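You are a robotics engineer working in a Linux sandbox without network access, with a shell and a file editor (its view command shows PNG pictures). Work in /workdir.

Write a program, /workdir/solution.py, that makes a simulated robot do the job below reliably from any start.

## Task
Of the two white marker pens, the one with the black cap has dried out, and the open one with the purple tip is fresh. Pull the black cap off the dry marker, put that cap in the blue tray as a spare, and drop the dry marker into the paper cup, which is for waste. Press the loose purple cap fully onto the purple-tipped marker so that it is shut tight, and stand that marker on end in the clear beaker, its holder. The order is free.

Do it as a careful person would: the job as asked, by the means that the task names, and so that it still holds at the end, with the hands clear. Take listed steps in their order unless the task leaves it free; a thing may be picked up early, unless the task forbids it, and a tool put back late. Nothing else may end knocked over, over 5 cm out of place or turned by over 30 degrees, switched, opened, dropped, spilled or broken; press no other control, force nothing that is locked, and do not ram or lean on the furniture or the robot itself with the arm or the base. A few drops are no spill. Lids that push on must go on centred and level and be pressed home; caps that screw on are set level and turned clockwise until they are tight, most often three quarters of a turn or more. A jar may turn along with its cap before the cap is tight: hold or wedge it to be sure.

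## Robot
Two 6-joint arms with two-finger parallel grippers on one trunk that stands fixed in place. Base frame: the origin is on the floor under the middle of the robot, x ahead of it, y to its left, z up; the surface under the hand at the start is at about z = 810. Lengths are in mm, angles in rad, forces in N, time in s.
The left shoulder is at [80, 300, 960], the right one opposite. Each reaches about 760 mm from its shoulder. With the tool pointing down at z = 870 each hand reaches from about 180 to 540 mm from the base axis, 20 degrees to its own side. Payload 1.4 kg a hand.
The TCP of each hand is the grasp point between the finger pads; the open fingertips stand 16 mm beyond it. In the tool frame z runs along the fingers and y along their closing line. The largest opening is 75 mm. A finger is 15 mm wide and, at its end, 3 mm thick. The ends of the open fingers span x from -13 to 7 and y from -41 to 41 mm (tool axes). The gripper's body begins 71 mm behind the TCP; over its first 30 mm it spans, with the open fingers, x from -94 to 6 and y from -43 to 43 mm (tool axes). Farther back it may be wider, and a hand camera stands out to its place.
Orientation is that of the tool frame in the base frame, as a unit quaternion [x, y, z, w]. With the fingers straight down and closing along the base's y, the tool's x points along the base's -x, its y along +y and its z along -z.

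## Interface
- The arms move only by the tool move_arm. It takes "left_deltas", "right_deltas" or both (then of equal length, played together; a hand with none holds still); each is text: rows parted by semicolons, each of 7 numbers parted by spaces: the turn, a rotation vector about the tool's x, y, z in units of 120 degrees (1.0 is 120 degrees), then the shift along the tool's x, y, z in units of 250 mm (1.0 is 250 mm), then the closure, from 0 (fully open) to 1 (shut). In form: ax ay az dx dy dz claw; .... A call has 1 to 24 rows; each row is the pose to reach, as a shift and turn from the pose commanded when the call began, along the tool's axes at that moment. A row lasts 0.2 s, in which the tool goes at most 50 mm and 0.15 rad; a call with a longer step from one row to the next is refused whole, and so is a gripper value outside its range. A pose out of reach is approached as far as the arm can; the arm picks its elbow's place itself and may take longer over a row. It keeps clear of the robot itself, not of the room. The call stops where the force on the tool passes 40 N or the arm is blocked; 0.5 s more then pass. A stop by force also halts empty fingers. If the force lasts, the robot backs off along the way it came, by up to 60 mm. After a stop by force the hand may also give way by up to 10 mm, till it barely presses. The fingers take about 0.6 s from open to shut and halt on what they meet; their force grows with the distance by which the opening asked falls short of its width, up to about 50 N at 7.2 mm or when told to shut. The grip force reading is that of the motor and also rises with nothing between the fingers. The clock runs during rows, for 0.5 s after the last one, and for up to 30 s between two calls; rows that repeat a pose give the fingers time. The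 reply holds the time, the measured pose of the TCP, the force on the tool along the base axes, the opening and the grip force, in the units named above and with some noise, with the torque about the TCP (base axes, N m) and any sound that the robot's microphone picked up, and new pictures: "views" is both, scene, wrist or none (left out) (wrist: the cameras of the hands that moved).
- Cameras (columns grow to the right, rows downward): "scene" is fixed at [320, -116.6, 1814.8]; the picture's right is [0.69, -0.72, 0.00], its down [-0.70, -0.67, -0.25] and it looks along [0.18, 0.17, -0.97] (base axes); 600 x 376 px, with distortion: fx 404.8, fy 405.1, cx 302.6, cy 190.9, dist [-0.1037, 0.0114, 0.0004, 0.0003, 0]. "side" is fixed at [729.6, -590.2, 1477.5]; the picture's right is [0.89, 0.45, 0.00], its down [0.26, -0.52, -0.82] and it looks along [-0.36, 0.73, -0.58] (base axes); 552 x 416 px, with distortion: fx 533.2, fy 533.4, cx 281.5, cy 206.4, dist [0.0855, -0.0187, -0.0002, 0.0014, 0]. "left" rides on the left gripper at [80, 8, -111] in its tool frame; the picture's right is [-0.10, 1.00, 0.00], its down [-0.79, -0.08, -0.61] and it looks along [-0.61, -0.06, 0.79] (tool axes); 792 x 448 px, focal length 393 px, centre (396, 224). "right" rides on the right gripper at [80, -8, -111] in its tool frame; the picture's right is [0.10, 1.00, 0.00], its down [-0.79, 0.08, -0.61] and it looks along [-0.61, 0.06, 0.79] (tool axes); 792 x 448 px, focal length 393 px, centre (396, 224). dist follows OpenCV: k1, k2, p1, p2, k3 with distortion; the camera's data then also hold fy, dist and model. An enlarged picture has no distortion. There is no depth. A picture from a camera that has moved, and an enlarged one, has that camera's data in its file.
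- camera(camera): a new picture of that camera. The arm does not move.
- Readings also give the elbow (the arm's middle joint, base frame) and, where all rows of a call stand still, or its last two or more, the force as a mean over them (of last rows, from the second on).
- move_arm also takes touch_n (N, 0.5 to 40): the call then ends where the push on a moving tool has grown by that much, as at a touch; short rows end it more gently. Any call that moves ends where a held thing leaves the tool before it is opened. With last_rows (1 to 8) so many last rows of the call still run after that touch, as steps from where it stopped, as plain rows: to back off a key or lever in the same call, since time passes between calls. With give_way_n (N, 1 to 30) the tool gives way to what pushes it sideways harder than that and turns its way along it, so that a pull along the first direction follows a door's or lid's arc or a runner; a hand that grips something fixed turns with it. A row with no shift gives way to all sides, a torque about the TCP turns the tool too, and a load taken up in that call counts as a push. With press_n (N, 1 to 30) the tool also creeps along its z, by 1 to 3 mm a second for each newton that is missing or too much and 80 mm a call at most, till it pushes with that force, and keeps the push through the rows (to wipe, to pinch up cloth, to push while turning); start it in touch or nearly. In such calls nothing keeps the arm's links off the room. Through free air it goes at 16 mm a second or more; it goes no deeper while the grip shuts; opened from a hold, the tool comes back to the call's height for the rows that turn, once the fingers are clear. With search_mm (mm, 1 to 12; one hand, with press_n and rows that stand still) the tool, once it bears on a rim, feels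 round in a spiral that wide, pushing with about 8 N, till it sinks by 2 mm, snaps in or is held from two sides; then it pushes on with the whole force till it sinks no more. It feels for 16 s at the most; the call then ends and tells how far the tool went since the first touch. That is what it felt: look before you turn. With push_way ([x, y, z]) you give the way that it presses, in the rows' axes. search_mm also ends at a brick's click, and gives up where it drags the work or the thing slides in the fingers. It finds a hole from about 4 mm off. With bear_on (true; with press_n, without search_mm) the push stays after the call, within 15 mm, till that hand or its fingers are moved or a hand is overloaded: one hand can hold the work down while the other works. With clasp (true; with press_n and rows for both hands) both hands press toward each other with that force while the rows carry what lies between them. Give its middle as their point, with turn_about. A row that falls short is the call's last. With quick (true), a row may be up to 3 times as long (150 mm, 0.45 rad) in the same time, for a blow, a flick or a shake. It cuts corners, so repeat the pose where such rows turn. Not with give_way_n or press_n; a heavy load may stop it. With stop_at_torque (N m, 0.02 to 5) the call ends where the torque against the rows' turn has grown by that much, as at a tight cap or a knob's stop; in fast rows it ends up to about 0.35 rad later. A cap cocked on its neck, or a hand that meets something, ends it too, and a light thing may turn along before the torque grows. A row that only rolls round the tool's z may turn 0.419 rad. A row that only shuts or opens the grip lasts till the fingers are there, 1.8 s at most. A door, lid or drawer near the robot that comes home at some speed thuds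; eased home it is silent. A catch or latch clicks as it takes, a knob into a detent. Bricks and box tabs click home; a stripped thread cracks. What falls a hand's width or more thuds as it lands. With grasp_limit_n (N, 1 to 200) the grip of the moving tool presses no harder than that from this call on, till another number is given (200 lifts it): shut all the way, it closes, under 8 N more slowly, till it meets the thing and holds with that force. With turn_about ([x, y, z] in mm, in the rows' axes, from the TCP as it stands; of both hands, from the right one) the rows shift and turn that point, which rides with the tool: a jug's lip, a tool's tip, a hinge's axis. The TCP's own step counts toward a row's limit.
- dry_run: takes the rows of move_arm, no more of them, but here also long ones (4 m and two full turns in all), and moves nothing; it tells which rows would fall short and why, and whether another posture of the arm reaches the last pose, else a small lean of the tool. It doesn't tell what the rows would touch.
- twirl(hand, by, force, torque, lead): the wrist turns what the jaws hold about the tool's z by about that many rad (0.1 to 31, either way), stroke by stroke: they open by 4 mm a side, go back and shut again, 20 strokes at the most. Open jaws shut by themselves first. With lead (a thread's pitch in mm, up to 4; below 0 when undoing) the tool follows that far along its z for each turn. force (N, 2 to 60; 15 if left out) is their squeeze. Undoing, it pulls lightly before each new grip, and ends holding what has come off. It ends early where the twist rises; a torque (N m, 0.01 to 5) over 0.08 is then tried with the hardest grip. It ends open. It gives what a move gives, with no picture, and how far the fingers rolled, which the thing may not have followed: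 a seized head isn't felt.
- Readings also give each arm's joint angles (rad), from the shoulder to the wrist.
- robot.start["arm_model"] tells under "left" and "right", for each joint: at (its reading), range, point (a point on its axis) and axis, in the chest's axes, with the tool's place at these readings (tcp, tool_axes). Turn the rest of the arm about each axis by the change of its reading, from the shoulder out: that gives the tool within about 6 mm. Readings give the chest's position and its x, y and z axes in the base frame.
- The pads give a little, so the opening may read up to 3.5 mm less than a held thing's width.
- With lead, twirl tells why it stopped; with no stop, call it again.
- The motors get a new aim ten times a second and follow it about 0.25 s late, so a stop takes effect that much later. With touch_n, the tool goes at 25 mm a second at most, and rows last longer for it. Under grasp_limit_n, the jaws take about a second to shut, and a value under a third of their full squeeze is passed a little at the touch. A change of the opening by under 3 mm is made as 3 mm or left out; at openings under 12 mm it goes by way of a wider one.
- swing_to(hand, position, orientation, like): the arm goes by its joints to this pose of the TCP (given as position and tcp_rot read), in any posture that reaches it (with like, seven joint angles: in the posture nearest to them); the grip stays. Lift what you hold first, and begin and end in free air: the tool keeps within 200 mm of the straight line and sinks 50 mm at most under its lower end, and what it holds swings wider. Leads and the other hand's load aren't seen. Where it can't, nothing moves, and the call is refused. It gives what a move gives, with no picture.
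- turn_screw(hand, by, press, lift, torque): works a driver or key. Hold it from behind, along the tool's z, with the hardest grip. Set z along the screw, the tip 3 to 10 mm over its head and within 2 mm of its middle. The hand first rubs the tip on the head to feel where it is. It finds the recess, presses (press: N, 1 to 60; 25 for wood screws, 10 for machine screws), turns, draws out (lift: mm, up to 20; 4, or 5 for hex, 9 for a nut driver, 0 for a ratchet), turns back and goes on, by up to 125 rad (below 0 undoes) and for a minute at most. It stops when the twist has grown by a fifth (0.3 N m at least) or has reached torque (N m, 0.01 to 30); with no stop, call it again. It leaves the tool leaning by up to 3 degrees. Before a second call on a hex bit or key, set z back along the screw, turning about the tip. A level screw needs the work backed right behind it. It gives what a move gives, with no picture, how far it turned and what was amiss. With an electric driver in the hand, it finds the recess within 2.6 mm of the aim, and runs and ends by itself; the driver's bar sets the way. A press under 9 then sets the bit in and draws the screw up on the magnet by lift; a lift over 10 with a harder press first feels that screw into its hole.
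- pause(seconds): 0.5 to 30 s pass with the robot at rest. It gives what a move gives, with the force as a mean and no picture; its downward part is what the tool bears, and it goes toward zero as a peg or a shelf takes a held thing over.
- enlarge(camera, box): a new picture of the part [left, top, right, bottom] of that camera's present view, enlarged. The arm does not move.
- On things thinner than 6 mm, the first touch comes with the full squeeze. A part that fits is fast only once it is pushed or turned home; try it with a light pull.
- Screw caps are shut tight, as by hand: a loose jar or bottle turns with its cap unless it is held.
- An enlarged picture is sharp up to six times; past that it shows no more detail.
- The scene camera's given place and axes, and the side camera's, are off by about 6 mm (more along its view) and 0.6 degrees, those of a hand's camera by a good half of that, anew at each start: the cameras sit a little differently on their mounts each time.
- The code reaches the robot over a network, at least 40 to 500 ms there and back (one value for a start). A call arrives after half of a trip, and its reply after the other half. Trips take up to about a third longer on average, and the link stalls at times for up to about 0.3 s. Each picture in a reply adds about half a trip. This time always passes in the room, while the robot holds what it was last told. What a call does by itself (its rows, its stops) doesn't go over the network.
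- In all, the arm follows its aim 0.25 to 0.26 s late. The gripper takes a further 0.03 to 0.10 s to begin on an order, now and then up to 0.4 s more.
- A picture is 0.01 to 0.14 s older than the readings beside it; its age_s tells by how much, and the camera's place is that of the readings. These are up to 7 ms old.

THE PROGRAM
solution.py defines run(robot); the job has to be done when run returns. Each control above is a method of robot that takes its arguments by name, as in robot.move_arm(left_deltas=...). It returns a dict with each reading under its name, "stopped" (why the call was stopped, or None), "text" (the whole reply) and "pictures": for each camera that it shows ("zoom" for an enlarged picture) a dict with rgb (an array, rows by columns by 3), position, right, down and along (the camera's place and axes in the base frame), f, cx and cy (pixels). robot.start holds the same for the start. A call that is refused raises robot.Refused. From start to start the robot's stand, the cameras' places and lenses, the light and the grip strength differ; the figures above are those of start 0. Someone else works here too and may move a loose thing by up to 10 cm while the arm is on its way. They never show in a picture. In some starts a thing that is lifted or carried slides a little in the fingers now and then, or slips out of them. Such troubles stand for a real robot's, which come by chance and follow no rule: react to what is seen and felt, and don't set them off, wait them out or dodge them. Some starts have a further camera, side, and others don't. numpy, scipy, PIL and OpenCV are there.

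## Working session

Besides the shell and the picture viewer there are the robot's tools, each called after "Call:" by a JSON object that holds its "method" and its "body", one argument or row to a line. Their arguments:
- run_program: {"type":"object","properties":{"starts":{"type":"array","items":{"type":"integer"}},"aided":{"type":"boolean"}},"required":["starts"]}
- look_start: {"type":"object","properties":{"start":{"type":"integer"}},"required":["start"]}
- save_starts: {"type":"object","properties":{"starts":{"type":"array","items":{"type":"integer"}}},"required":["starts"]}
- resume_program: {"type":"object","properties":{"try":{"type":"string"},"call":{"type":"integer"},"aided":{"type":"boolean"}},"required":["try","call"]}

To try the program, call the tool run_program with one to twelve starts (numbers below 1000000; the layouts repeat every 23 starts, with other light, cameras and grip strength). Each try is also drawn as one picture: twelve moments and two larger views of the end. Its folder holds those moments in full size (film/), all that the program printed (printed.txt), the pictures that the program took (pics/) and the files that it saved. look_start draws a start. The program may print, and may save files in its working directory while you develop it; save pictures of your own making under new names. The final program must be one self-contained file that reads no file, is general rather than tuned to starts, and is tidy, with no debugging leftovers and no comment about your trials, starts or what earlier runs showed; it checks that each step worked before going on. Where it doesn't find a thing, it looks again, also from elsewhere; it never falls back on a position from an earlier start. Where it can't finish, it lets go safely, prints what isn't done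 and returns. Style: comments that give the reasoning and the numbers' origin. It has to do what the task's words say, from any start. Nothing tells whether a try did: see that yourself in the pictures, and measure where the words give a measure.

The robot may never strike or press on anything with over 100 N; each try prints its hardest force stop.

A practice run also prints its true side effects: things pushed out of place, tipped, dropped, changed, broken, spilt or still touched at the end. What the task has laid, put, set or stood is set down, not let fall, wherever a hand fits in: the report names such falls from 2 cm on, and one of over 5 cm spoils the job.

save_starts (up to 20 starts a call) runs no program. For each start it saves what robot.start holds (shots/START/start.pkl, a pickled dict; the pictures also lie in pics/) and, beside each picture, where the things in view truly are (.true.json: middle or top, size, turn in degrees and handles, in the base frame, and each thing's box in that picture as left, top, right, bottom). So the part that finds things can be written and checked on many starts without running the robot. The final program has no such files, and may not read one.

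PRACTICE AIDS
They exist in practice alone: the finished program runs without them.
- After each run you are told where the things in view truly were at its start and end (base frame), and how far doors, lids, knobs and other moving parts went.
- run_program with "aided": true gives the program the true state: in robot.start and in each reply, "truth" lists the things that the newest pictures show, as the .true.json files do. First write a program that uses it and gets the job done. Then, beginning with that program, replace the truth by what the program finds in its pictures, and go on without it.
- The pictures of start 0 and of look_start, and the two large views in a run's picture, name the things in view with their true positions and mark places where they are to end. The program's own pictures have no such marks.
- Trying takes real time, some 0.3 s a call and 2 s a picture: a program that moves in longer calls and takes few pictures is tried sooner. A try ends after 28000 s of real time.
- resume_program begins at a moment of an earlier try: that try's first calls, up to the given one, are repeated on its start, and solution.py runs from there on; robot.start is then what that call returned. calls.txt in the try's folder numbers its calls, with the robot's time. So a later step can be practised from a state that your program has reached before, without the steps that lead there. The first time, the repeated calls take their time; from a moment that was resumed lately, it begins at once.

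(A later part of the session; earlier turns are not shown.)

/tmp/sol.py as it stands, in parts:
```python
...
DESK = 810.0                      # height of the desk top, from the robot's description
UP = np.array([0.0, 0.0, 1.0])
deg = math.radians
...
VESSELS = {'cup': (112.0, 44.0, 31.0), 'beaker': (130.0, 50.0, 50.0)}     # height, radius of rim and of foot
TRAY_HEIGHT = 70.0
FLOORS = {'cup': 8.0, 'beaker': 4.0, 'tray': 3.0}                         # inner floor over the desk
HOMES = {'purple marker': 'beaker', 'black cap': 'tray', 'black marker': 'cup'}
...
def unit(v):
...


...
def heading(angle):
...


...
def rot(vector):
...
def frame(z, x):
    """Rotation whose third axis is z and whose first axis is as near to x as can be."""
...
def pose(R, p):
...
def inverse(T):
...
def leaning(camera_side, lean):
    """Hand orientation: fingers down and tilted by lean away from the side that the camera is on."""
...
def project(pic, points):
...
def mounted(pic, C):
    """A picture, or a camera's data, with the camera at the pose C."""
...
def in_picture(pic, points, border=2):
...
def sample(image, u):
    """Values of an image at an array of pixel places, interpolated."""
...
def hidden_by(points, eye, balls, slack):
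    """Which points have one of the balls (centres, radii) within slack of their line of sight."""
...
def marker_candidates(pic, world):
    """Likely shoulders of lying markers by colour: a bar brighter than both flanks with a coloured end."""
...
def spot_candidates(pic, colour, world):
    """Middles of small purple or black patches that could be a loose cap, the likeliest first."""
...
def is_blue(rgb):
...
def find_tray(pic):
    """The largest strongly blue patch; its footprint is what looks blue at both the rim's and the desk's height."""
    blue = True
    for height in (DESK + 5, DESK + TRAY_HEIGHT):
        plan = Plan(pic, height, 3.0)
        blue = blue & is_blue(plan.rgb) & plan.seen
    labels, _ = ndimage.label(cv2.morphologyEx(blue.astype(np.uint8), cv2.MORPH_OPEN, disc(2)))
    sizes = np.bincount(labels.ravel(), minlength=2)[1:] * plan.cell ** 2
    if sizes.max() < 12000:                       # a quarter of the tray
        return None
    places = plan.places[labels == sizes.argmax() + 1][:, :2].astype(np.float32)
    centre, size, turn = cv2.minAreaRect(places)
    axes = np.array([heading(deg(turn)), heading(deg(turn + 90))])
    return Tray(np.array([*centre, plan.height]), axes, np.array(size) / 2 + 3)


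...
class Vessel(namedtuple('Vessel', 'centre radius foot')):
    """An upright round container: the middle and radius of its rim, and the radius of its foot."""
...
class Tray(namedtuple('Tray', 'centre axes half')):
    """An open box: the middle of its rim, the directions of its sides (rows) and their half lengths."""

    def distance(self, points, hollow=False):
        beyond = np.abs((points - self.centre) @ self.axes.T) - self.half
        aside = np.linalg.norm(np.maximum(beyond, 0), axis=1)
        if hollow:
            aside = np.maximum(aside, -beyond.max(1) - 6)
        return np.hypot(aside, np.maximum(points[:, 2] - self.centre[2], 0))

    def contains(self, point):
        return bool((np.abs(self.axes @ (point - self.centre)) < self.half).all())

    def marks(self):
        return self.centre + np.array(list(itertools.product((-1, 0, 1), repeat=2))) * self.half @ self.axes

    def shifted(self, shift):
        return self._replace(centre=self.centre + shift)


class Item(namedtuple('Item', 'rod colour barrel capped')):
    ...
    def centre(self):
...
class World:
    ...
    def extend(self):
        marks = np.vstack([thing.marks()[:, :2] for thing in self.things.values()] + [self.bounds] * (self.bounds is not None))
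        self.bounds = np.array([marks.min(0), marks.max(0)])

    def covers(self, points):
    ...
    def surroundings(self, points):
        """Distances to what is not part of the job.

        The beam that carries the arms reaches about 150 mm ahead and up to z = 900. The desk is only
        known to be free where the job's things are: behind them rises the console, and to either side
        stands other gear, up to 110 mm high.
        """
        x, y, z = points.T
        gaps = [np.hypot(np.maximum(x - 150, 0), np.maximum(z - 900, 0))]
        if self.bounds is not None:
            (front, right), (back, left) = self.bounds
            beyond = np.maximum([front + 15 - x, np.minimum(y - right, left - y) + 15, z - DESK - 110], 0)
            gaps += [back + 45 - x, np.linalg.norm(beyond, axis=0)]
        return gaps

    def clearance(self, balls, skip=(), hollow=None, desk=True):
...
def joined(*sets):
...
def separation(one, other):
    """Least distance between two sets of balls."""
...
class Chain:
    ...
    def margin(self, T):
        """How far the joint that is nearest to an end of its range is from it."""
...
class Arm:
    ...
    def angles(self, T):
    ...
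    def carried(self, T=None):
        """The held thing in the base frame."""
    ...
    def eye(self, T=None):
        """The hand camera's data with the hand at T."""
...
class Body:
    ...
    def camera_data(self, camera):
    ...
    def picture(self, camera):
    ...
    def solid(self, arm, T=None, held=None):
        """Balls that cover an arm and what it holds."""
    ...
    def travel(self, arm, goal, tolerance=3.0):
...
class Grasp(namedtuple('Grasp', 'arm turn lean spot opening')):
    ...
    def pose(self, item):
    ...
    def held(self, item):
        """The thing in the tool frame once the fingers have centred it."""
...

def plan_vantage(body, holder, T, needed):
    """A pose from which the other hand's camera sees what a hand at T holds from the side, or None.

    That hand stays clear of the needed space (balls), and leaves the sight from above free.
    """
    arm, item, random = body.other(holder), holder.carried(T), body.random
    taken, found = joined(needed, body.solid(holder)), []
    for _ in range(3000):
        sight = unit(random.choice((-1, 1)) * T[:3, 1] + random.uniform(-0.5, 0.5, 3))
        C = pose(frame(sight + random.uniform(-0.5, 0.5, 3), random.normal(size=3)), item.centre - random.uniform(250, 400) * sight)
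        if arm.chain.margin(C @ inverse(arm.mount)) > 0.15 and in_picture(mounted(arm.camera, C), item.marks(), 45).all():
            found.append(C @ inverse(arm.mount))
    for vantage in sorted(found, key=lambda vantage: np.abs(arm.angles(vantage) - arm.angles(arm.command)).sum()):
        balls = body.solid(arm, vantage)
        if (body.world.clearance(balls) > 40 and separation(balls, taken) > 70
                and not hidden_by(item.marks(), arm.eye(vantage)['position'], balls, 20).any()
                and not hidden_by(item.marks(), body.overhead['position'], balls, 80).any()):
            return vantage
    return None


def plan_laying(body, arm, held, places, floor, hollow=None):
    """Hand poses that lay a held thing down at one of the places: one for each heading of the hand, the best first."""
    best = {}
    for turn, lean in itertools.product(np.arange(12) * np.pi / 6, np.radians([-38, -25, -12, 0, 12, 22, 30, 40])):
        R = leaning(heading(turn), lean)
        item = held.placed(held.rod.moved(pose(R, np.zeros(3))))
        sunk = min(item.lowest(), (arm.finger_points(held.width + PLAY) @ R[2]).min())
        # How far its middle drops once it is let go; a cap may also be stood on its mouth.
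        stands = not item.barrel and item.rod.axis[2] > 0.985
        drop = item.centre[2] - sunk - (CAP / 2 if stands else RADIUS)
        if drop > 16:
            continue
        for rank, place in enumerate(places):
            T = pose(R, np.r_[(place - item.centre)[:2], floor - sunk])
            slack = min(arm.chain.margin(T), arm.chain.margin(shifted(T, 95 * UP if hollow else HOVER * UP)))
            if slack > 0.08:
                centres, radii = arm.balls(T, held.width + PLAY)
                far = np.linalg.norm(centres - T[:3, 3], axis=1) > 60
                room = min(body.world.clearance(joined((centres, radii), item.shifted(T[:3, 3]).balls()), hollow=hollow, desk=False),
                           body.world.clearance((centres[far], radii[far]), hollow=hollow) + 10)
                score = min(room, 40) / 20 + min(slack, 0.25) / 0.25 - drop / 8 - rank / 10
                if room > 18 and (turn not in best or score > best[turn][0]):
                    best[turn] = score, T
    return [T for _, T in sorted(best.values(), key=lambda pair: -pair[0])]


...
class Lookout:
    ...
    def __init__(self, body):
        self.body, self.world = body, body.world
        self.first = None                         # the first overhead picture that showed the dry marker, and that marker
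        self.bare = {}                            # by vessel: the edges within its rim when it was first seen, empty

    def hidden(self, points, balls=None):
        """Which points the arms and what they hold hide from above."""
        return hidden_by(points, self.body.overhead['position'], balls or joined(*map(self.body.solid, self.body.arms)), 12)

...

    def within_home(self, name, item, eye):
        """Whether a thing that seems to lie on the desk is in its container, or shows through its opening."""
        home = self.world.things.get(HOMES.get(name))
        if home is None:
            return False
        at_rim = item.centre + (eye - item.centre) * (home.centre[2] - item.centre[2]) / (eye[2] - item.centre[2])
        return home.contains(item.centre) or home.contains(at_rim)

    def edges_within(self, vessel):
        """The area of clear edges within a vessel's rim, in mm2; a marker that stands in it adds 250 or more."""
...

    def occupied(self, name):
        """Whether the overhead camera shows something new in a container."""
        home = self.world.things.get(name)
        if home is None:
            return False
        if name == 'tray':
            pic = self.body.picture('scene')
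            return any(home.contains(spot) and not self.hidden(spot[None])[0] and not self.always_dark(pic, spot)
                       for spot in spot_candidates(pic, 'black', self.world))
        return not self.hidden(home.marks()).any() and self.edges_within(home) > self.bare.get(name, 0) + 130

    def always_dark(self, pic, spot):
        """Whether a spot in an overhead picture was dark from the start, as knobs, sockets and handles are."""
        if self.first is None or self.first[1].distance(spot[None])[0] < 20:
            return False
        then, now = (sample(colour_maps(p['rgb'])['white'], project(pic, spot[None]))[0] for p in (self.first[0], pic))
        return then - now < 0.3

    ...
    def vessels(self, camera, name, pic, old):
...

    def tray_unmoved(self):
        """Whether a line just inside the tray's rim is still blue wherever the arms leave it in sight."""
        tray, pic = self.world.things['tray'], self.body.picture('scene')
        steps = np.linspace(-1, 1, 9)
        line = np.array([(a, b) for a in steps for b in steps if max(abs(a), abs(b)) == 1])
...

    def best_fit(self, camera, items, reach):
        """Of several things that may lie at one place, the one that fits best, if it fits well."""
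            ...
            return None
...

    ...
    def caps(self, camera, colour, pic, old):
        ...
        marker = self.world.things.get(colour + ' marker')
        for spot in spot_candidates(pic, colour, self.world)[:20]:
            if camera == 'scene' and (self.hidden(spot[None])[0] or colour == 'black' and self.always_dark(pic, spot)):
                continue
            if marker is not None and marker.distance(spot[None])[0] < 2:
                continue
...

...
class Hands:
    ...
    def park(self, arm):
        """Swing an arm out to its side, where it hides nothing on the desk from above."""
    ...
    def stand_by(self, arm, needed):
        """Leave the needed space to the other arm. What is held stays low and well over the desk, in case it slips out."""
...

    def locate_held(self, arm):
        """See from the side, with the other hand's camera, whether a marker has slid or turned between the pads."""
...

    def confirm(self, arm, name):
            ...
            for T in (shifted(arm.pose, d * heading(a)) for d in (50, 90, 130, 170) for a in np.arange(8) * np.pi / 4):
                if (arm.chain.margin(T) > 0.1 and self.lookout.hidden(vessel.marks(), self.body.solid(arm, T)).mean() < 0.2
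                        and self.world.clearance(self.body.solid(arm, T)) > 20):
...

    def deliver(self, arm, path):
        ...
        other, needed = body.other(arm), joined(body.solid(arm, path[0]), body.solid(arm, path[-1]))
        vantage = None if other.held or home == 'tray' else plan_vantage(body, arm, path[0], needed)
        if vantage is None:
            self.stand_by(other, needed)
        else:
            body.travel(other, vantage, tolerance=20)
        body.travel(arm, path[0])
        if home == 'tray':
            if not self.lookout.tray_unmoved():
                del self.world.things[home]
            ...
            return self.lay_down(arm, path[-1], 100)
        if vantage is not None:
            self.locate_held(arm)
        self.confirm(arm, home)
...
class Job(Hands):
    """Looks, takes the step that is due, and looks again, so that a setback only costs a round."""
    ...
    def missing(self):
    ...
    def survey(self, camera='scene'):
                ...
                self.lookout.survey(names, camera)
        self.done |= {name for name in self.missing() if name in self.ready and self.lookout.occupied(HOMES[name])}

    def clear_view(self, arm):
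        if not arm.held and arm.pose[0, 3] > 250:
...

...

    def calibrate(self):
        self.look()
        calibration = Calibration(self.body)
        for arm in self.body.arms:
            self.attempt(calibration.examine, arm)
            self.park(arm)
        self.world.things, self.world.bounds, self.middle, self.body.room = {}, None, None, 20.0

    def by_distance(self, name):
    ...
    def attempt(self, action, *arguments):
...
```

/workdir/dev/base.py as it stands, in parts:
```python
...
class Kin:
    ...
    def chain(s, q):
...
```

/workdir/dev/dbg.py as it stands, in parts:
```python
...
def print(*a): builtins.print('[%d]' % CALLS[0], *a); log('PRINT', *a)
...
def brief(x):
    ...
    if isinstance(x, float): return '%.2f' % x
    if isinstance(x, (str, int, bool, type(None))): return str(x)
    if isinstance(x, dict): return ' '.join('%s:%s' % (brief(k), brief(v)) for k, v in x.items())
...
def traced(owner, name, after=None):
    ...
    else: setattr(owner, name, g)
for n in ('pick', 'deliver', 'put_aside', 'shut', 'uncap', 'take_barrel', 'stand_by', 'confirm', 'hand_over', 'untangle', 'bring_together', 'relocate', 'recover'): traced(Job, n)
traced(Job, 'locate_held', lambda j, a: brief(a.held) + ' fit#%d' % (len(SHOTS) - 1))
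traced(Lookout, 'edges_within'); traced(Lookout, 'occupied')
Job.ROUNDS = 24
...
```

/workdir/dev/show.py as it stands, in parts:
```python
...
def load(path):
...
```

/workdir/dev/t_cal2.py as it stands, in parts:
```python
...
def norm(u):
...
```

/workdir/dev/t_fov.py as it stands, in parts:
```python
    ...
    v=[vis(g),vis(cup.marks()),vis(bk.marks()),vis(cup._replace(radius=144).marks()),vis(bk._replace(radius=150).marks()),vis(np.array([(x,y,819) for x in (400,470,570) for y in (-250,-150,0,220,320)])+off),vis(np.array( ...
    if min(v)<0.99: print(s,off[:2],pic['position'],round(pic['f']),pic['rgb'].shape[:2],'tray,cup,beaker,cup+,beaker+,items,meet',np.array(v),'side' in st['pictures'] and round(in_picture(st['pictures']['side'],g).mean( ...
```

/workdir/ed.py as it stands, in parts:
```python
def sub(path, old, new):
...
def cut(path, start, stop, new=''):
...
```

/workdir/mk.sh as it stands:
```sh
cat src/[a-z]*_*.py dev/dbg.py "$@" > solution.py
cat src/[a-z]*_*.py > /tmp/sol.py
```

Call:
{"method": "save_starts", "body": {
  "starts": [60,61,62,63,64,65,66,67,68,69,70,71,72,73,74,75,76,77,78,79]
}}

```text
shots/60: start.pkl, pics/000_scene.true.json, pics/000_right.true.json, pics/000_left.true.json, pics/000_side.true.json
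shots/61: start.pkl, pics/000_scene.true.json, pics/000_right.true.json, pics/000_left.true.json, pics/000_side.true.json
shots/62: start.pkl, pics/000_scene.true.json, pics/000_right.true.json, pics/000_left.true.json, pics/000_side.true.json
shots/63: start.pkl, pics/000_scene.true.json, pics/000_right.true.json, pics/000_left.true.json, pics/000_side.true.json
shots/64: start.pkl, pics/000_scene.true.json, pics/000_right.true.json, pics/000_left.true.json, pics/000_side.true.json
shots/65: start.pkl, pics/000_scene.true.json, pics/000_right.true.json, pics/000_left.true.json, pics/000_side.true.json
shots/66: start.pkl, pics/000_scene.true.json, pics/000_right.true.json, pics/000_left.true.json, pics/000_side.true.json
shots/67: start.pkl, pics/000_scene.true.json, pics/000_right.true.json, pics/000_left.true.json, pics/000_side.true.json
shots/68: start.pkl, pics/000_scene.true.json, pics/000_right.true.json, pics/000_left.true.json, pics/000_side.true.json
shots/69: start.pkl, pics/000_scene.true.json, pics/000_right.true.json, pics/000_left.true.json, pics/000_side.true.json
shots/70: start.pkl, pics/000_scene.true.json, pics/000_right.true.json, pics/000_left.true.json, pics/000_side.true.json
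shots/71: start.pkl, pics/000_scene.true.json, pics/000_right.true.json, pics/000_left.true.json, pics/000_side.true.json
shots/72: start.pkl, pics/000_scene.true.json, pics/000_right.true.json, pics/000_left.true.json, pics/000_side.true.json
shots/73: start.pkl, pics/000_scene.true.json, pics/000_right.true.json, pics/000_left.true.json, pics/000_side.true.json
shots/74: start.pkl, pics/000_scene.true.json, pics/000_right.true.json, pics/000_left.true.json, pics/000_side.true.json
shots/75: start.pkl, pics/000_scene.true.json, pics/000_right.true.json, pics/000_left.true.json, pics/000_side.true.json
shots/76: start.pkl, pics/000_scene.true.json, pics/000_right.true.json, pics/000_left.true.json, pics/000_side.true.json
shots/77: start.pkl, pics/000_scene.true.json, pics/000_right.true.json, pics/000_left.true.json, pics/000_side.true.json
shots/78: start.pkl, pics/000_scene.true.json, pics/000_right.true.json, pics/000_left.true.json, pics/000_side.true.json
shots/79: start.pkl, pics/000_scene.true.json, pics/000_right.true.json, pics/000_left.true.json, pics/000_side.true.json
```

Call:
{"method": "save_starts", "body": {
  "starts": [80,81,82,83,84,85,86,87,88,89,90,91,92,93,94,95,96,97,98,99]
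}}

```text
shots/80: start.pkl, pics/000_scene.true.json, pics/000_right.true.json, pics/000_left.true.json, pics/000_side.true.json
shots/81: start.pkl, pics/000_scene.true.json, pics/000_right.true.json, pics/000_left.true.json, pics/000_side.true.json
shots/82: start.pkl, pics/000_scene.true.json, pics/000_right.true.json, pics/000_left.true.json, pics/000_side.true.json
shots/83: start.pkl, pics/000_scene.true.json, pics/000_right.true.json, pics/000_left.true.json, pics/000_side.true.json
shots/84: start.pkl, pics/000_scene.true.json, pics/000_right.true.json, pics/000_left.true.json, pics/000_side.true.json
shots/85: start.pkl, pics/000_scene.true.json, pics/000_right.true.json, pics/000_left.true.json, pics/000_side.true.json
shots/86: start.pkl, pics/000_scene.true.json, pics/000_right.true.json, pics/000_left.true.json, pics/000_side.true.json
shots/87: start.pkl, pics/000_scene.true.json, pics/000_right.true.json, pics/000_left.true.json, pics/000_side.true.json
shots/88: start.pkl, pics/000_scene.true.json, pics/000_right.true.json, pics/000_left.true.json, pics/000_side.true.json
shots/89: start.pkl, pics/000_scene.true.json, pics/000_right.true.json, pics/000_left.true.json, pics/000_side.true.json
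shots/90: start.pkl, pics/000_scene.true.json, pics/000_right.true.json, pics/000_left.true.json, pics/000_side.true.json
shots/91: start.pkl, pics/000_scene.true.json, pics/000_right.true.json, pics/000_left.true.json, pics/000_side.true.json
shots/92: start.pkl, pics/000_scene.true.json, pics/000_right.true.json, pics/000_left.true.json, pics/000_side.true.json
shots/93: start.pkl, pics/000_scene.true.json, pics/000_right.true.json, pics/000_left.true.json, pics/000_side.true.json
shots/94: start.pkl, pics/000_scene.true.json, pics/000_right.true.json, pics/000_left.true.json, pics/000_side.true.json
shots/95: start.pkl, pics/000_scene.true.json, pics/000_right.true.json, pics/000_left.true.json, pics/000_side.true.json
shots/96: start.pkl, pics/000_scene.true.json, pics/000_right.true.json, pics/000_left.true.json, pics/000_side.true.json
shots/97: start.pkl, pics/000_scene.true.json, pics/000_right.true.json, pics/000_left.true.json, pics/000_side.true.json
shots/98: start.pkl, pics/000_scene.true.json, pics/000_right.true.json, pics/000_left.true.json, pics/000_side.true.json
shots/99: start.pkl, pics/000_scene.true.json, pics/000_right.true.json, pics/000_left.true.json, pics/000_side.true.json
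```

Call:
{"method": "save_starts", "body": {
  "starts": [100,101,102,103,104,105,106,107,108,109,110,111,112,113,114,115,116,117,118,119]
}}

```text
shots/100: start.pkl, pics/000_scene.true.json, pics/000_right.true.json, pics/000_left.true.json, pics/000_side.true.json
shots/101: start.pkl, pics/000_scene.true.json, pics/000_right.true.json, pics/000_left.true.json, pics/000_side.true.json
shots/102: start.pkl, pics/000_scene.true.json, pics/000_right.true.json, pics/000_left.true.json, pics/000_side.true.json
shots/103: start.pkl, pics/000_scene.true.json, pics/000_right.true.json, pics/000_left.true.json, pics/000_side.true.json
shots/104: start.pkl, pics/000_scene.true.json, pics/000_right.true.json, pics/000_left.true.json, pics/000_side.true.json
shots/105: start.pkl, pics/000_scene.true.json, pics/000_right.true.json, pics/000_left.true.json, pics/000_side.true.json
shots/106: start.pkl, pics/000_scene.true.json, pics/000_right.true.json, pics/000_left.true.json, pics/000_side.true.json
shots/107: start.pkl, pics/000_scene.true.json, pics/000_right.true.json, pics/000_left.true.json, pics/000_side.true.json
shots/108: start.pkl, pics/000_scene.true.json, pics/000_right.true.json, pics/000_left.true.json, pics/000_side.true.json
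shots/109: start.pkl, pics/000_scene.true.json, pics/000_right.true.json, pics/000_left.true.json, pics/000_side.true.json
shots/110: start.pkl, pics/000_scene.true.json, pics/000_right.true.json, pics/000_left.true.json, pics/000_side.true.json
shots/111: start.pkl, pics/000_scene.true.json, pics/000_right.true.json, pics/000_left.true.json, pics/000_side.true.json
shots/112: start.pkl, pics/000_scene.true.json, pics/000_right.true.json, pics/000_left.true.json, pics/000_side.true.json
shots/113: start.pkl, pics/000_scene.true.json, pics/000_right.true.json, pics/000_left.true.json, pics/000_side.true.json
shots/114: start.pkl, pics/000_scene.true.json, pics/000_right.true.json, pics/000_left.true.json, pics/000_side.true.json
shots/115: start.pkl, pics/000_scene.true.json, pics/000_right.true.json, pics/000_left.true.json, pics/000_side.true.json
shots/116: start.pkl, pics/000_scene.true.json, pics/000_right.true.json, pics/000_left.true.json, pics/000_side.true.json
shots/117: start.pkl, pics/000_scene.true.json, pics/000_right.true.json, pics/000_left.true.json, pics/000_side.true.json
shots/118: start.pkl, pics/000_scene.true.json, pics/000_right.true.json, pics/000_left.true.json, pics/000_side.true.json
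shots/119: start.pkl, pics/000_scene.true.json, pics/000_right.true.json, pics/000_left.true.json, pics/000_side.true.json
```

```bash
cd /workdir && python dev/t_fov.py 60 | sed 's/tray,cup,beaker,cup+,beaker+,items,meet//; s/(376, 600)//'; python mont.py v/m.png 3 420 shots/20/pics/000_left.png shots/40/pics/000_left.png shots/46/pics/000_left.png shots/59/pics/000_left.png shots/46/pics/000_scene.png shots/40/pics/000_scene.png
```

```text
62 [-100.    0.] [ 268.3  218.1 1798.3] 382   [0.48 1.   1.   1.   1.   1.   1.  ] 0.99
67 [-50.   0.] [ 317.7  172.5 1816. ] 380   [0.66 1.   1.   1.   1.   1.   1.  ] 0.99
70 [-50. -50.] [ 377.6  216.  1809.7] 420   [0.09 1.   1.   1.   1.   0.87 1.  ] 1.0
72 [0. 0.] [ 413.   -64.8 1827.6] 464   [0.34 1.   1.   1.   1.   1.   1.  ] 1.0
74 [-50.   0.] [ 517.6  248.5 1788.7] 393   [0.13 1.   1.   1.   1.   0.93 1.  ] 0.32
80 [-50.   0.] [ 336.3   95.9 1829.7] 376   [0.95 1.   1.   1.   1.   1.   1.  ] 0.33
81 [0. 0.] [ 498.7   68.7 1826.5] 407   [0.39 1.   1.   1.   1.   1.   1.  ] 1.0
84 [-50.   0.] [ 448.3  233.9 1801.1] 418   [0.03 1.   1.   1.   1.   0.93 1.  ] 1.0
92 [0. 0.] [ 516.6   41.5 1826.3] 400   [0.79 1.   1.   1.   1.   1.   1.  ] 1.0
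94 [-50.   0.] [ 401.4 -171.7 1820.9] 464   [0.67 1.   1.   1.   1.   1.   1.  ] 0.21
97 [-50.   0.] [ 362.3  -59.5 1837.7] 464   [0.36 1.   1.   1.   1.   1.   1.  ] 0.05
102 [-50. -50.] [ 525.8 -219.9 1797.6] 437   [1.   1.   1.   1.   0.75 1.   1.  ] 0.04
107 [-50.   0.] [ 318.9  130.8 1823.8] 378   [0.87 1.   1.   1.   1.   1.   1.  ] 0.25
109 [-100.    0.] [ 155.4  195.1 1787.3] 366   [0.97 1.   1.   1.   1.   1.   1.  ] 1.0
113 [-50.   0.] [ 466.3  260.6 1789.3] 411   [0.03 1.   1.   0.92 1.   0.93 1.  ] 1.0
114 [-100.    0.] [ 289.1  154.  1816.7] 385   [0.58 1.   1.   1.   1.   1.   1.  ] 1.0
116 [-50. -50.] [ 377.5 -136.5 1830.1] 466   [0.62 1.   1.   1.   0.92 1.   1.  ] 1.0
118 [0. 0.] [ 363.  -261.1 1783.9] 456   [1.   1.   1.   1.   0.83 1.   1.  ] 0.05
119 [-50. -50.] [ 246.9  142.1 1811.3] 363   [0.97 1.   1.   1.   1.   1.   1.  ] 1.0
```

View /workdir/v/m.png

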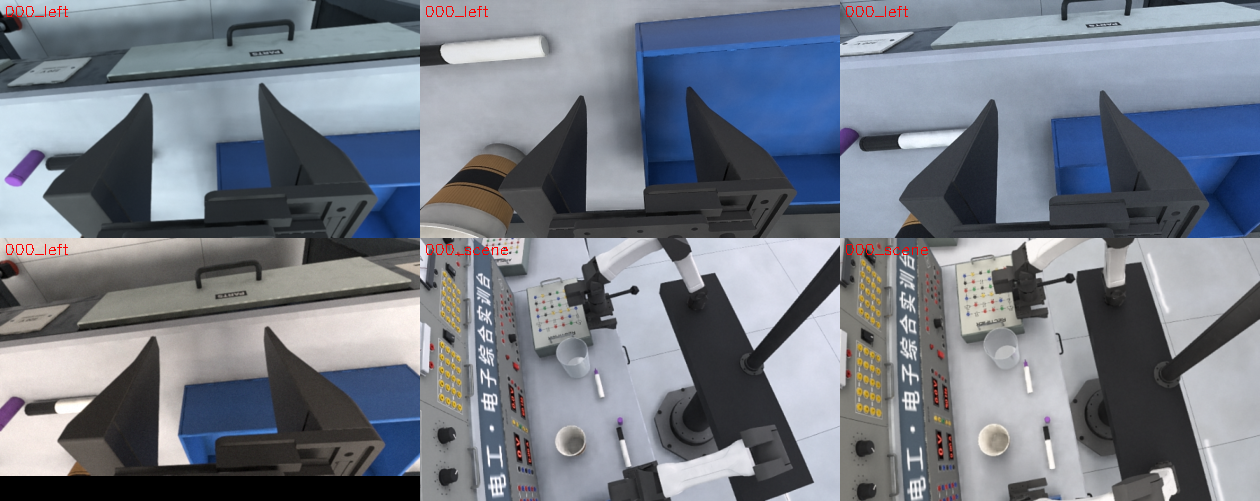

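```bash
cd /workdir && cp -r src src_v4 && python - <<'E'
from ed import *
sub('a', "TRAY_HEIGHT = 70.0\n", "TRAY_SIDES, TRAY_HEIGHT = (180.0, 260.0), 70.0\n")
sub('c', "    if sizes.max() < 12000:                       # a quarter of the tray\n", "    if sizes.max() < 4000:                        # about a tenth of the tray\n")
sub('d', '''their half lengths."""

''', '''their half lengths."""

    @property
    def whole(self):
        """Whether it has its full size, rather than being cut by a picture's edge or by an arm."""
        return bool((np.abs(np.sort(2 * self.half) - TRAY_SIDES) < 25).all())

''')
cut('g', 'def plan_vantage(', 'def plan_laying(', '''def plan_vantage(body, arm, marks, sights, distance, taken):
    """A pose from which a hand's camera sees all the marks past the fingers, or None.

    It looks roughly along one of the sights and from that distance; the arm keeps out of the taken space (balls).
    """
    random, found = body.random, []
    for _ in range(4000):
        sight = unit(random.choice(sights) + random.uniform(-0.5, 0.5, 3))
        C = pose(frame(sight + random.uniform(-0.6, 0.6, 3), random.normal(size=3)),
                 marks.mean(0) - random.uniform(0.8, 1.2) * distance * sight)
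        T = C @ inverse(arm.mount)
        if arm.chain.margin(T) > 0.15 and in_picture(mounted(arm.camera, C), marks, 20).all():
            found.append(T)
    for T in sorted(found, key=lambda T: np.abs(arm.angles(T) - arm.angles(arm.command)).sum()):
        balls = body.solid(arm, T)
        if (not hidden_by(marks, arm.eye(T)['position'], balls, 12).any()
                and body.world.clearance(balls) > body.room + 20 and separation(balls, taken) > 70):
            return T
    return None


''')
# lookout
cut('i', '    def hidden(self', '    def within_home', '''    def hidden(self, points, camera='scene', balls=None):
        """Which points lie outside a camera's picture, or behind the arms and what they hold."""
        data, balls = self.body.camera_data(camera), balls or joined(*map(self.body.solid, self.body.arms))
        return hidden_by(points, data['position'], balls, 12) | ~in_picture(data, points)

    def survey(self, names, camera='scene'):
        """Look for the named things. What is hidden keeps its place; what is not found is forgotten."""
        pic = self.body.picture(camera)
        markers = functools.cache(lambda: marker_candidates(pic, self.world))
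        for name in names:
            old = self.world.things.get(name)
            colour, _, kind = name.rpartition(' ')
            if old is not None and (camera != 'scene' or self.hidden(old.marks()).mean() > (0.35 if kind in VESSELS else 0.1)):
                continue
            if kind == 'tray':
                self.glimpse = find_tray(pic)
                found = [self.glimpse] if self.glimpse and self.glimpse.whole else []
            elif kind == 'marker':
                found = self.markers(camera, colour, markers, old)
            elif kind == 'cap':
                found = self.caps(camera, colour, pic, old)
            else:
                found = self.vessels(camera, name, pic, old)
            self.world.things.pop(name, None)
            thing = next(filter(None, found), None)
            if thing and not self.within_home(name, thing, pic['position']):
                self.world.things[name] = thing
                if name in VESSELS and name not in self.bare and camera == 'scene':
                    self.bare[name] = self.edges_within(thing)
            if all(home in self.world.things for home in HOMES.values()):     # they bound the search for the small things
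                self.world.extend()
        self.world.extend()
        if self.first is None and camera == 'scene' and 'black marker' in self.world.things:
            self.first = pic, self.world.things['black marker']

''')
sub('i', '''when it was first seen, empty
''', '''when it was first seen, empty
        self.glimpse = None                       # as much of the tray as the latest search for it has shown
''')
cut('i', '    def occupied(self', '    def always_dark', '''    def occupied(self, name, camera):
        """Whether a camera shows something new in a container."""
        home = self.world.things.get(name)
        if home is None:
            return False
        if name == 'tray':
            return any(map(home.contains, self.spots(camera, 'black', self.body.picture(camera))))
        return camera == 'scene' and not self.hidden(home.marks()).any() and self.edges_within(home) > self.bare.get(name, 0) + 130

    def spots(self, camera, colour, pic):
        """The patches in a picture that could be a loose cap, without those on the robot or on the furniture."""
        return [spot for spot in spot_candidates(pic, colour, self.world) if not self.hidden(spot[None], camera)[0]
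                and not (camera == 'scene' and colour == 'black' and self.always_dark(pic, spot))]

''')
cut('i', '    def tray_unmoved(self', '    def best_fit', '''    def tray_unmoved(self, camera):
        """Whether a line just inside the tray's rim is still blue wherever a camera sees it."""
        tray, pic = self.world.things['tray'], self.body.picture(camera)
        steps = np.linspace(-1, 1, 9)
        line = np.array([(a, b) for a in steps for b in steps if max(abs(a), abs(b)) == 1])
        points = tray.centre + line * (tray.half - 22) @ tray.axes
        points = points[~self.hidden(points, camera)]
        return len(points) == 0 or (~is_blue(sample(pic['rgb'], project(pic, points)))).sum() < 4

''')
sub('i', '''        for spot in spot_candidates(pic, colour, self.world)[:20]:
            if camera == 'scene' and (self.hidden(spot[None])[0] or colour == 'black' and self.always_dark(pic, spot)):
                continue
''', '''        for spot in self.spots(camera, colour, pic)[:12]:
''')
sub('d', '''        marks = np.vstack([thing.marks()[:, :2] for thing in self.things.values()] + [self.bounds] * (self.bounds is not None))
        self.bounds = np.array([marks.min(0), marks.max(0)])
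''', '''        for thing in self.things.values():
            marks = thing.marks()[:, :2] if self.bounds is None else np.vstack([thing.marks()[:, :2], self.bounds])
            self.bounds = np.array([marks.min(0), marks.max(0)])
''')
sub('j', "self.lookout.hidden(vessel.marks(), self.body.solid(arm, T))", "self.lookout.hidden(vessel.marks(), balls=self.body.solid(arm, T))")
sub('j', '''    def locate_held(self, arm):''', '''    def watch(self, arm, T, needed):
        """Post the other hand so that it sees from the side what this one will hold at T; tells whether that worked."""
        body, other, item = self.body, self.body.other(arm), arm.carried(T)
        skyward = np.linspace(item.centre, body.overhead['position'], 20), np.zeros(20)       # the sight from above stays free
        marks = np.vstack([item.marks() + 30 * side * np.cross(item.rod.axis, T[:3, 1]) for side in (-1, 1)])
        vantage = plan_vantage(body, other, marks, [T[:3, 1], -T[:3, 1]], 330, joined(needed, body.solid(arm), skyward))
        if vantage is not None:
            body.travel(other, vantage, tolerance=20)
        return vantage is not None

    def locate_held(self, arm):''')
sub('j', '''        vantage = None if other.held or home == 'tray' else plan_vantage(body, arm, path[0], needed)
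        if vantage is None:
            self.stand_by(other, needed)
        else:
            body.travel(other, vantage, tolerance=20)
''', '''        watched = arm.held.barrel and not other.held and self.watch(arm, path[0], needed)
        if not watched:
            self.stand_by(other, needed)
''')
sub('j', "        if vantage is not None:\n            self.locate_held(arm)", "        if watched:\n            self.locate_held(arm)")
sub('j', "if not self.lookout.tray_unmoved():", "if not all(map(self.lookout.tray_unmoved, ('scene', arm.name))):")
sub('j', "self.lookout.occupied(HOMES[name])}", "self.lookout.occupied(HOMES[name], camera)}")
cut('j', '    def clear_view(self', '    def calibrate(self', '''    def survey_past(self, arms):
        """Survey from above with these arms out of the way."""
        for arm in arms:
            if not arm.held and arm.pose[0, 3] > 250:
                self.attempt(self.rise, arm)
            self.attempt(self.stand_by, arm, self.body.solid(arm))
        self.survey()

    def peer(self, place):
        """Survey a patch of the desk, a little larger than the tray, with the camera of a free hand."""
        body, patch = self.body, np.array([(x, y, 0) for x in (-100, 0, 100) for y in (-140, 0, 140)])
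        arm = min((arm for arm in body.arms if not arm.held), key=lambda arm: np.linalg.norm(arm.chain.foot - place))
        for _ in range(3):
            vantage = plan_vantage(body, arm, place + patch, [-UP], 520, body.solid(body.other(arm)))
            if vantage is None:
                break
            body.travel(arm, vantage, tolerance=20)
            self.survey(arm.name)
            if 'tray' in self.world.things or self.lookout.glimpse is None:
                break
            place = self.lookout.glimpse.centre   # a part of the tray shows, so the rest is near
        self.park(arm)

    def searches(self):
        """Ever wider searches, each as an action and its argument."""
        free, loaded = ([arm for arm in self.body.arms if bool(arm.held) == busy] for busy in (False, True))
        yield self.survey_past, free
        if free and 'black cap' in self.missing() and 'tray' in self.world.things:    # which may be outside the overhead picture
            yield self.peer, self.world.things['tray'].centre
        if loaded:
            yield self.survey_past, loaded
        if 'side' in self.body.cameras and self.missing() != {'tray'}:                # too flat a view to outline a box
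            yield self.survey, 'side'
        # Patches all over the arms' reach; the outer ones first if the overhead picture leaves them out.
        places = [np.array([x, y, DESK + TRAY_HEIGHT]) for y in (140, -140, 420, -420) for x in (540, 380)]
        for place in sorted(places * bool(free), key=lambda place: bool(in_picture(self.body.overhead, place, 40))):
            yield self.peer, place

    def look(self):
        """Bring the world up to date, and search for what is missing."""
        if self.missing() <= self.lost:
            self.survey()
        for action, argument in self.searches():
            if self.missing() <= self.lost:
                break
            self.attempt(action, argument)
        self.lost = self.missing()
        items = [thing.centre[0] for thing in self.world.things.values() if isinstance(thing, Item)]
        if items and self.middle is None:
            self.middle = np.array([np.mean(items) - 10, 10, DESK])

''')
sub('j', '''    def calibrate(self):
        self.look()
''', '''    def calibrate(self):
        self.lost = {'tray'}                      # it is no landmark, so a search for it can wait
        self.look()
''')
sub('j', "        self.world.things, self.world.bounds, self.middle, self.body.room = {}, None, None, 20.0\n",
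"""        # All places are now measured anew, and are good to about 10 mm.
        self.world.things, self.world.bounds, self.middle, self.lost, self.body.room = {}, None, None, set(), 20.0
""")
sub('dev/dbg.py', "'relocate', 'recover')", "'relocate', 'recover', 'peer')")
sub('dev/dbg.py', "traced(Lookout, 'edges_within')", "traced(globals(), 'find_tray'); traced(Lookout, 'tray_unmoved'); traced(Lookout, 'edges_within')")
sub('dev/dbg.py', "(str, int, bool, type(None))", "(str, int, bool, np.bool_, type(None))")
E
sh mk.sh dev/truth.py && cat > dev/t_van.py <<'E'
import sys,pickle,time,types
sys.path.insert(0,'/tmp')
from sol import *
np.set_printoptions(precision=2,suppress=True,linewidth=170)
st=pickle.load(open('shots/0/start.pkl','rb'))
j=Job(types.SimpleNamespace(start=st)); b=j.body; b.room=20
for arm in b.arms:
    out=heading(arm.side*deg(60)); arm.pose=arm.command=pose(leaning(-out,deg(10)),np.r_[(arm.chain.foot+240*out)[:2],975])
patch=np.array([(x,y,0) for x in (-100,0,100) for y in (-140,0,140)])
for off in ([0,0,0],[-100,50,0]):
    j.world.things={'cup':Vessel(np.array([620,110,922.])+off,44,31),'beaker':Vessel(np.array([560,-170,940.])+off,50,50)}; j.world.bounds=None; j.world.extend()
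    for gap in (75,32):
        b.left.gap=b.left.opening=gap
        for p in [np.array([550,430,880.])+off]+[np.array([x,y,880.]) for y in (140,420,-140) for x in (540,380)]:
            t=time.time(); r=[plan_vantage(b,b.left,p+patch,[-UP],520,b.solid(b.right)) for _ in range(3)]; T=next((x for x in r if x is not None),None)
            print(off,gap,p,sum(x is not None for x in r),None if T is None else (T[:3,3].round(),T[:3,2].round(1)),'%.1fs'%((time.time()-t)/3))
E
python dev/t_van.py
```

```text
[0, 0, 0] 75 [550. 430. 880.] 0 None 0.3s
[0, 0, 0] 75 [540. 140. 880.] 0 None 0.3s
[0, 0, 0] 75 [380. 140. 880.] 0 None 0.3s
[0, 0, 0] 75 [540. 420. 880.] 0 None 0.3s
[0, 0, 0] 75 [380. 420. 880.] 0 None 0.3s
[0, 0, 0] 75 [ 540. -140.  880.] 0 None 0.3s
[0, 0, 0] 75 [ 380. -140.  880.] 0 None 0.3s
[0, 0, 0] 32 [550. 430. 880.] 1 (array([ 316.,  585., 1268.]), array([ 0.8,  0.4, -0.5])) 0.3s
[0, 0, 0] 32 [540. 140. 880.] 0 None 0.3s
[0, 0, 0] 32 [380. 140. 880.] 0 None 0.3s
[0, 0, 0] 32 [540. 420. 880.] 0 None 0.3s
[0, 0, 0] 32 [380. 420. 880.] 0 None 0.3s
[0, 0, 0] 32 [ 540. -140.  880.] 0 None 0.3s
[0, 0, 0] 32 [ 380. -140.  880.] 0 None 0.3s
[-100, 50, 0] 75 [450. 480. 880.] 0 None 0.3s
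[-100, 50, 0] 75 [540. 140. 880.] 0 None 0.3s
[-100, 50, 0] 75 [380. 140. 880.] 0 None 0.3s
[-100, 50, 0] 75 [540. 420. 880.] 0 None 0.3s
[-100, 50, 0] 75 [380. 420. 880.] 0 None 0.3s
[-100, 50, 0] 75 [ 540. -140.  880.] 1 (array([ 246.,   82., 1163.]), array([ 0.8, -0.1, -0.6])) 0.3s
[-100, 50, 0] 75 [ 380. -140.  880.] 1 (array([ 258.,   69., 1178.]), array([ 0.7, -0.2, -0.7])) 0.3s
[-100, 50, 0] 32 [450. 480. 880.] 0 None 0.3s
[-100, 50, 0] 32 [540. 140. 880.] 0 None 0.3s
[-100, 50, 0] 32 [380. 140. 880.] 0 None 0.3s
[-100, 50, 0] 32 [540. 420. 880.] 0 None 0.3s
[-100, 50, 0] 32 [380. 420. 880.] 0 None 0.3s
[-100, 50, 0] 32 [ 540. -140.  880.] 0 None 0.4s
[-100, 50, 0] 32 [ 380. -140.  880.] 0 None 0.3s
```

```bash
cd /workdir && python - <<'E'
from ed import *
cut('g', 'def plan_vantage(', 'def plan_laying(', '''def plan_vantage(body, arm, marks, sights, distance, taken):
    """A pose from which a hand's camera sees as many of the marks as can be, or None.

    It looks roughly along one of the sights and from that distance; the arm keeps out of the taken space (balls).
    """
    random, found = body.random, []
    over_fingers = rot([-0.33, 0, 0])             # they leave the picture free from 8 to 30 degrees above its middle
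    for _ in range(2000):
        sight = unit(random.choice(sights) + random.uniform(-0.6, 0.6, 3))
        eye = marks.mean(0) - random.uniform(0.8, 1.2) * distance * sight
        T = pose(frame(sight, random.normal(size=3)) @ over_fingers, eye) @ inverse(arm.mount)
        if arm.chain.margin(T) > 0.15:
            balls = body.solid(arm, T)
            seen = in_picture(arm.eye(T), marks, 8) & ~hidden_by(marks, eye, balls, 7)
            found.append((20 * seen.mean() - np.abs(arm.angles(T) - arm.angles(arm.command)).sum(), T, balls))
    for _, T, balls in sorted(found, key=lambda f: -f[0]):
        if body.world.clearance(balls) > body.room + 20 and separation(balls, taken) > 70:
            return T
    return None


''')
sub('j', "[-UP], 520,", "[-UP], 560,")
E
sh mk.sh dev/truth.py; sed -i 's/,520,/,560,/; s/(T\[:3,3\].round(),T\[:3,2\].round(1))/(T[:3,3].round(),T[:3,2].round(1),(in_picture(b.left.eye(T),p+patch,8)\&~hidden_by(p+patch,b.left.eye(T)["position"],b.solid(b.left,T),7)).sum(),b.left.eye(T)["position"].round())/' dev/t_van.py; sed -i 's/for gap in (75,32)/for gap in (75,)/' dev/t_van.py; python dev/t_van.py
```

```text
[0, 0, 0] 75 [550. 430. 880.] 3 (array([ 303.,  446., 1154.]), array([ 0.8, -0.1, -0.6]), np.int64(8), array([ 255.,  426., 1280.])) 0.2s
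[0, 0, 0] 75 [540. 140. 880.] 3 (array([ 346.,  251., 1118.]), array([ 0.5, -0.5, -0.7]), np.int64(7), array([ 239.,  248., 1202.])) 0.2s
[0, 0, 0] 75 [380. 140. 880.] 0 None 0.2s
[0, 0, 0] 75 [540. 420. 880.] 3 (array([ 314.,  228., 1030.]), array([ 0.8,  0.6, -0.3]), np.int64(9), array([ 261.,  154., 1133.])) 0.2s
[0, 0, 0] 75 [380. 420. 880.] 0 None 0.2s
[0, 0, 0] 75 [ 540. -140.  880.] 3 (array([ 311.,   56., 1141.]), array([ 0.4, -0.5, -0.8]), np.int64(9), array([ 200.,  121., 1186.])) 0.2s
[0, 0, 0] 75 [ 380. -140.  880.] 3 (array([ 212.,  -18., 1150.]), array([ 0.7, -0.2, -0.7]), np.int64(8), array([ 196.,   55., 1265.])) 0.2s
[-100, 50, 0] 75 [450. 480. 880.] 3 (array([ 254.,  408., 1124.]), array([ 0.7,  0.1, -0.7]), np.int64(7), array([ 208.,  333., 1229.])) 0.1s
[-100, 50, 0] 75 [540. 140. 880.] 3 (array([ 337.,  281., 1173.]), array([ 0.6, -0.2, -0.8]), np.int64(7), array([ 298.,  374., 1266.])) 0.1s
[-100, 50, 0] 75 [380. 140. 880.] 0 None 0.1s
[-100, 50, 0] 75 [540. 420. 880.] 3 (array([ 344.,  339., 1125.]), array([ 0.6,  0. , -0.8]), np.int64(6), array([ 274.,  253., 1205.])) 0.1s
[-100, 50, 0] 75 [380. 420. 880.] 0 None 0.1s
[-100, 50, 0] 75 [ 540. -140.  880.] 3 (array([ 340.,  138., 1107.]), array([ 0.3, -0.7, -0.7]), np.int64(8), array([ 238.,  223., 1142.])) 0.1s
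[-100, 50, 0] 75 [ 380. -140.  880.] 3 (array([ 206.,   49., 1082.]), array([ 0.4, -0.5, -0.8]), np.int64(8), array([ 107.,  138., 1115.])) 0.1s
```

```bash
cd /workdir && python - <<'E'
from ed import *
sub('g', "    for _ in range(2000):\n        sight = unit(random.choice(sights) + random.uniform(-0.6, 0.6, 3))", "    for _ in range(8000):\n        sight = unit(random.choice(sights) + random.uniform(0.3, 0.7) * unit(random.normal(size=3)))      # within 45 degrees")
sub('g', "random.uniform(0.8, 1.2) * distance", "random.uniform(0.7, 1.3) * distance")
sub('j', "[-UP], 560,", "[-UP], 480,")
E
sh mk.sh dev/truth.py; sed -i 's/,560,/,480,/; s/np.array(\[550,430,880.\])+off\]+\[/np.array([550,430,880.])+off]*4+[/' dev/t_van.py; python dev/t_van.py | sed 's/array//g; s/np.int64//; s/  */ /g'
```

```text
[0, 0, 0] 75 [550. 430. 880.] 3 (([ 328., 464., 1121.]), ([ 0.8, -0.2, -0.6]), (8), ([ 276., 445., 1246.])) 0.9s
[0, 0, 0] 75 [550. 430. 880.] 3 (([ 278., 412., 1159.]), ([ 0.8, -0.1, -0.6]), (8), ([ 225., 379., 1281.])) 0.7s
[0, 0, 0] 75 [550. 430. 880.] 3 (([ 390., 516., 1105.]), ([ 0.7, -0.4, -0.6]), (8), ([ 362., 530., 1239.])) 0.7s
[0, 0, 0] 75 [550. 430. 880.] 3 (([ 331., 427., 1153.]), ([ 0.7, -0.2, -0.7]), (7), ([ 278., 380., 1270.])) 0.7s
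[0, 0, 0] 75 [540. 140. 880.] 3 (([ 421., 188., 1077.]), ([ 0.4, -0.1, -0.9]), (7), ([ 330., 260., 1150.])) 0.7s
[0, 0, 0] 75 [380. 140. 880.] 3 (([ 291., 206., 1071.]), ([ 0.3, -0.2, -0.9]), (7), ([ 206., 284., 1144.])) 0.6s
[0, 0, 0] 75 [540. 420. 880.] 3 (([ 385., 481., 1071.]), ([ 0.7, -0.3, -0.6]), (8), ([ 349., 483., 1203.])) 0.7s
[0, 0, 0] 75 [380. 420. 880.] 3 (([ 237., 386., 1096.]), ([ 0.5, 0.3, -0.8]), (7), ([ 139., 421., 1185.])) 0.7s
[0, 0, 0] 75 [ 540. -140. 880.] 3 (([ 380., 89., 1175.]), ([ 0.6, -0.4, -0.7]), (8), ([ 379., 183., 1275.])) 0.6s
[0, 0, 0] 75 [ 380. -140. 880.] 3 (([ 297., 75., 1140.]), ([ 0.1, -0.7, -0.7]), (7), ([ 218., 126., 1240.])) 0.6s
[-100, 50, 0] 75 [450. 480. 880.] 3 (([ 314., 436., 1087.]), ([ 0.5, 0. , -0.9]), (7), ([ 218., 369., 1159.])) 0.7s
[-100, 50, 0] 75 [450. 480. 880.] 3 (([ 240., 479., 1071.]), ([ 0.9, -0. , -0.5]), (8), ([ 188., 475., 1197.])) 0.7s
[-100, 50, 0] 75 [450. 480. 880.] 3 (([ 298., 453., 1106.]), ([ 0.6, -0. , -0.8]), (7), ([ 262., 393., 1225.])) 0.6s
[-100, 50, 0] 75 [450. 480. 880.] 3 (([ 275., 460., 1114.]), ([ 0.7, -0.1, -0.7]), (7), ([ 239., 413., 1238.])) 0.6s
[-100, 50, 0] 75 [540. 140. 880.] 3 (([ 313., 211., 1154.]), ([ 0.8, -0.1, -0.6]), (8), ([ 273., 266., 1273.])) 0.7s
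[-100, 50, 0] 75 [380. 140. 880.] 3 (([ 246., 221., 1076.]), ([ 0.4, -0.5, -0.8]), (7), ([ 147., 208., 1170.])) 0.7s
[-100, 50, 0] 75 [540. 420. 880.] 3 (([ 256., 395., 1136.]), ([ 0.9, -0.1, -0.5]), (8), ([ 195., 355., 1253.])) 0.6s
[-100, 50, 0] 75 [380. 420. 880.] 3 (([ 246., 395., 1053.]), ([ 0.7, 0. , -0.7]), (7), ([ 206., 330., 1167.])) 0.6s
[-100, 50, 0] 75 [ 540. -140. 880.] 3 (([ 276., 14., 1203.]), ([ 0.8, -0.3, -0.6]), (8), ([ 243., 75., 1322.])) 0.6s
[-100, 50, 0] 75 [ 380. -140. 880.] 3 (([ 228., 28., 1157.]), ([ 0.3, -0.6, -0.8]), (7), ([ 133., 49., 1254.])) 0.6s
```

```bash
cd /workdir && python - <<'E'
from ed import *
sub('j', '''        body, patch = self.body, np.array([(x, y, 0) for x in (-100, 0, 100) for y in (-140, 0, 140)])
        arm = min((arm for arm in body.arms if not arm.held), key=lambda arm: np.linalg.norm(arm.chain.foot - place))
        for _ in range(3):
            vantage = plan_vantage(body, arm, place + patch, [-UP], 480, body.solid(body.other(arm)))
''', '''        body, patch = self.body, np.array(list(itertools.product((-100, 0, 100), (-140, 0, 140), (DESK, DESK + TRAY_HEIGHT))))
        arm = min((arm for arm in body.arms if not arm.held), key=lambda arm: np.linalg.norm(arm.chain.foot - place))
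        for _ in range(3):
            vantage = plan_vantage(body, arm, patch + [*place[:2], 0], [-UP], 480, body.solid(body.other(arm)))
''')
sub('j', "np.array([x, y, DESK + TRAY_HEIGHT]) for y in", "np.array([x, y, DESK]) for y in")
sub('d', '''        The beam that carries the arms reaches about 150 mm ahead and up to z = 900. The desk is only
        known to be free where the job's things are: behind them rises the console, and to either side
        stands other gear, up to 110 mm high.
''', '''        The beam that carries the arms reaches about 150 mm ahead and up to z = 900, with a mast in its
        middle. The desk is only known to be free where the job's things are: behind them rises the
        console, and to either side stands other gear, up to 110 mm high.
''')
sub('d', "np.maximum(z - 900, 0))]", "np.maximum(z - 900, 0)), np.hypot(x, y) - 50]")
E
sh mk.sh dev/truth.py dev/slide.py; python -c "import solution"
```

```text
(no output)
```

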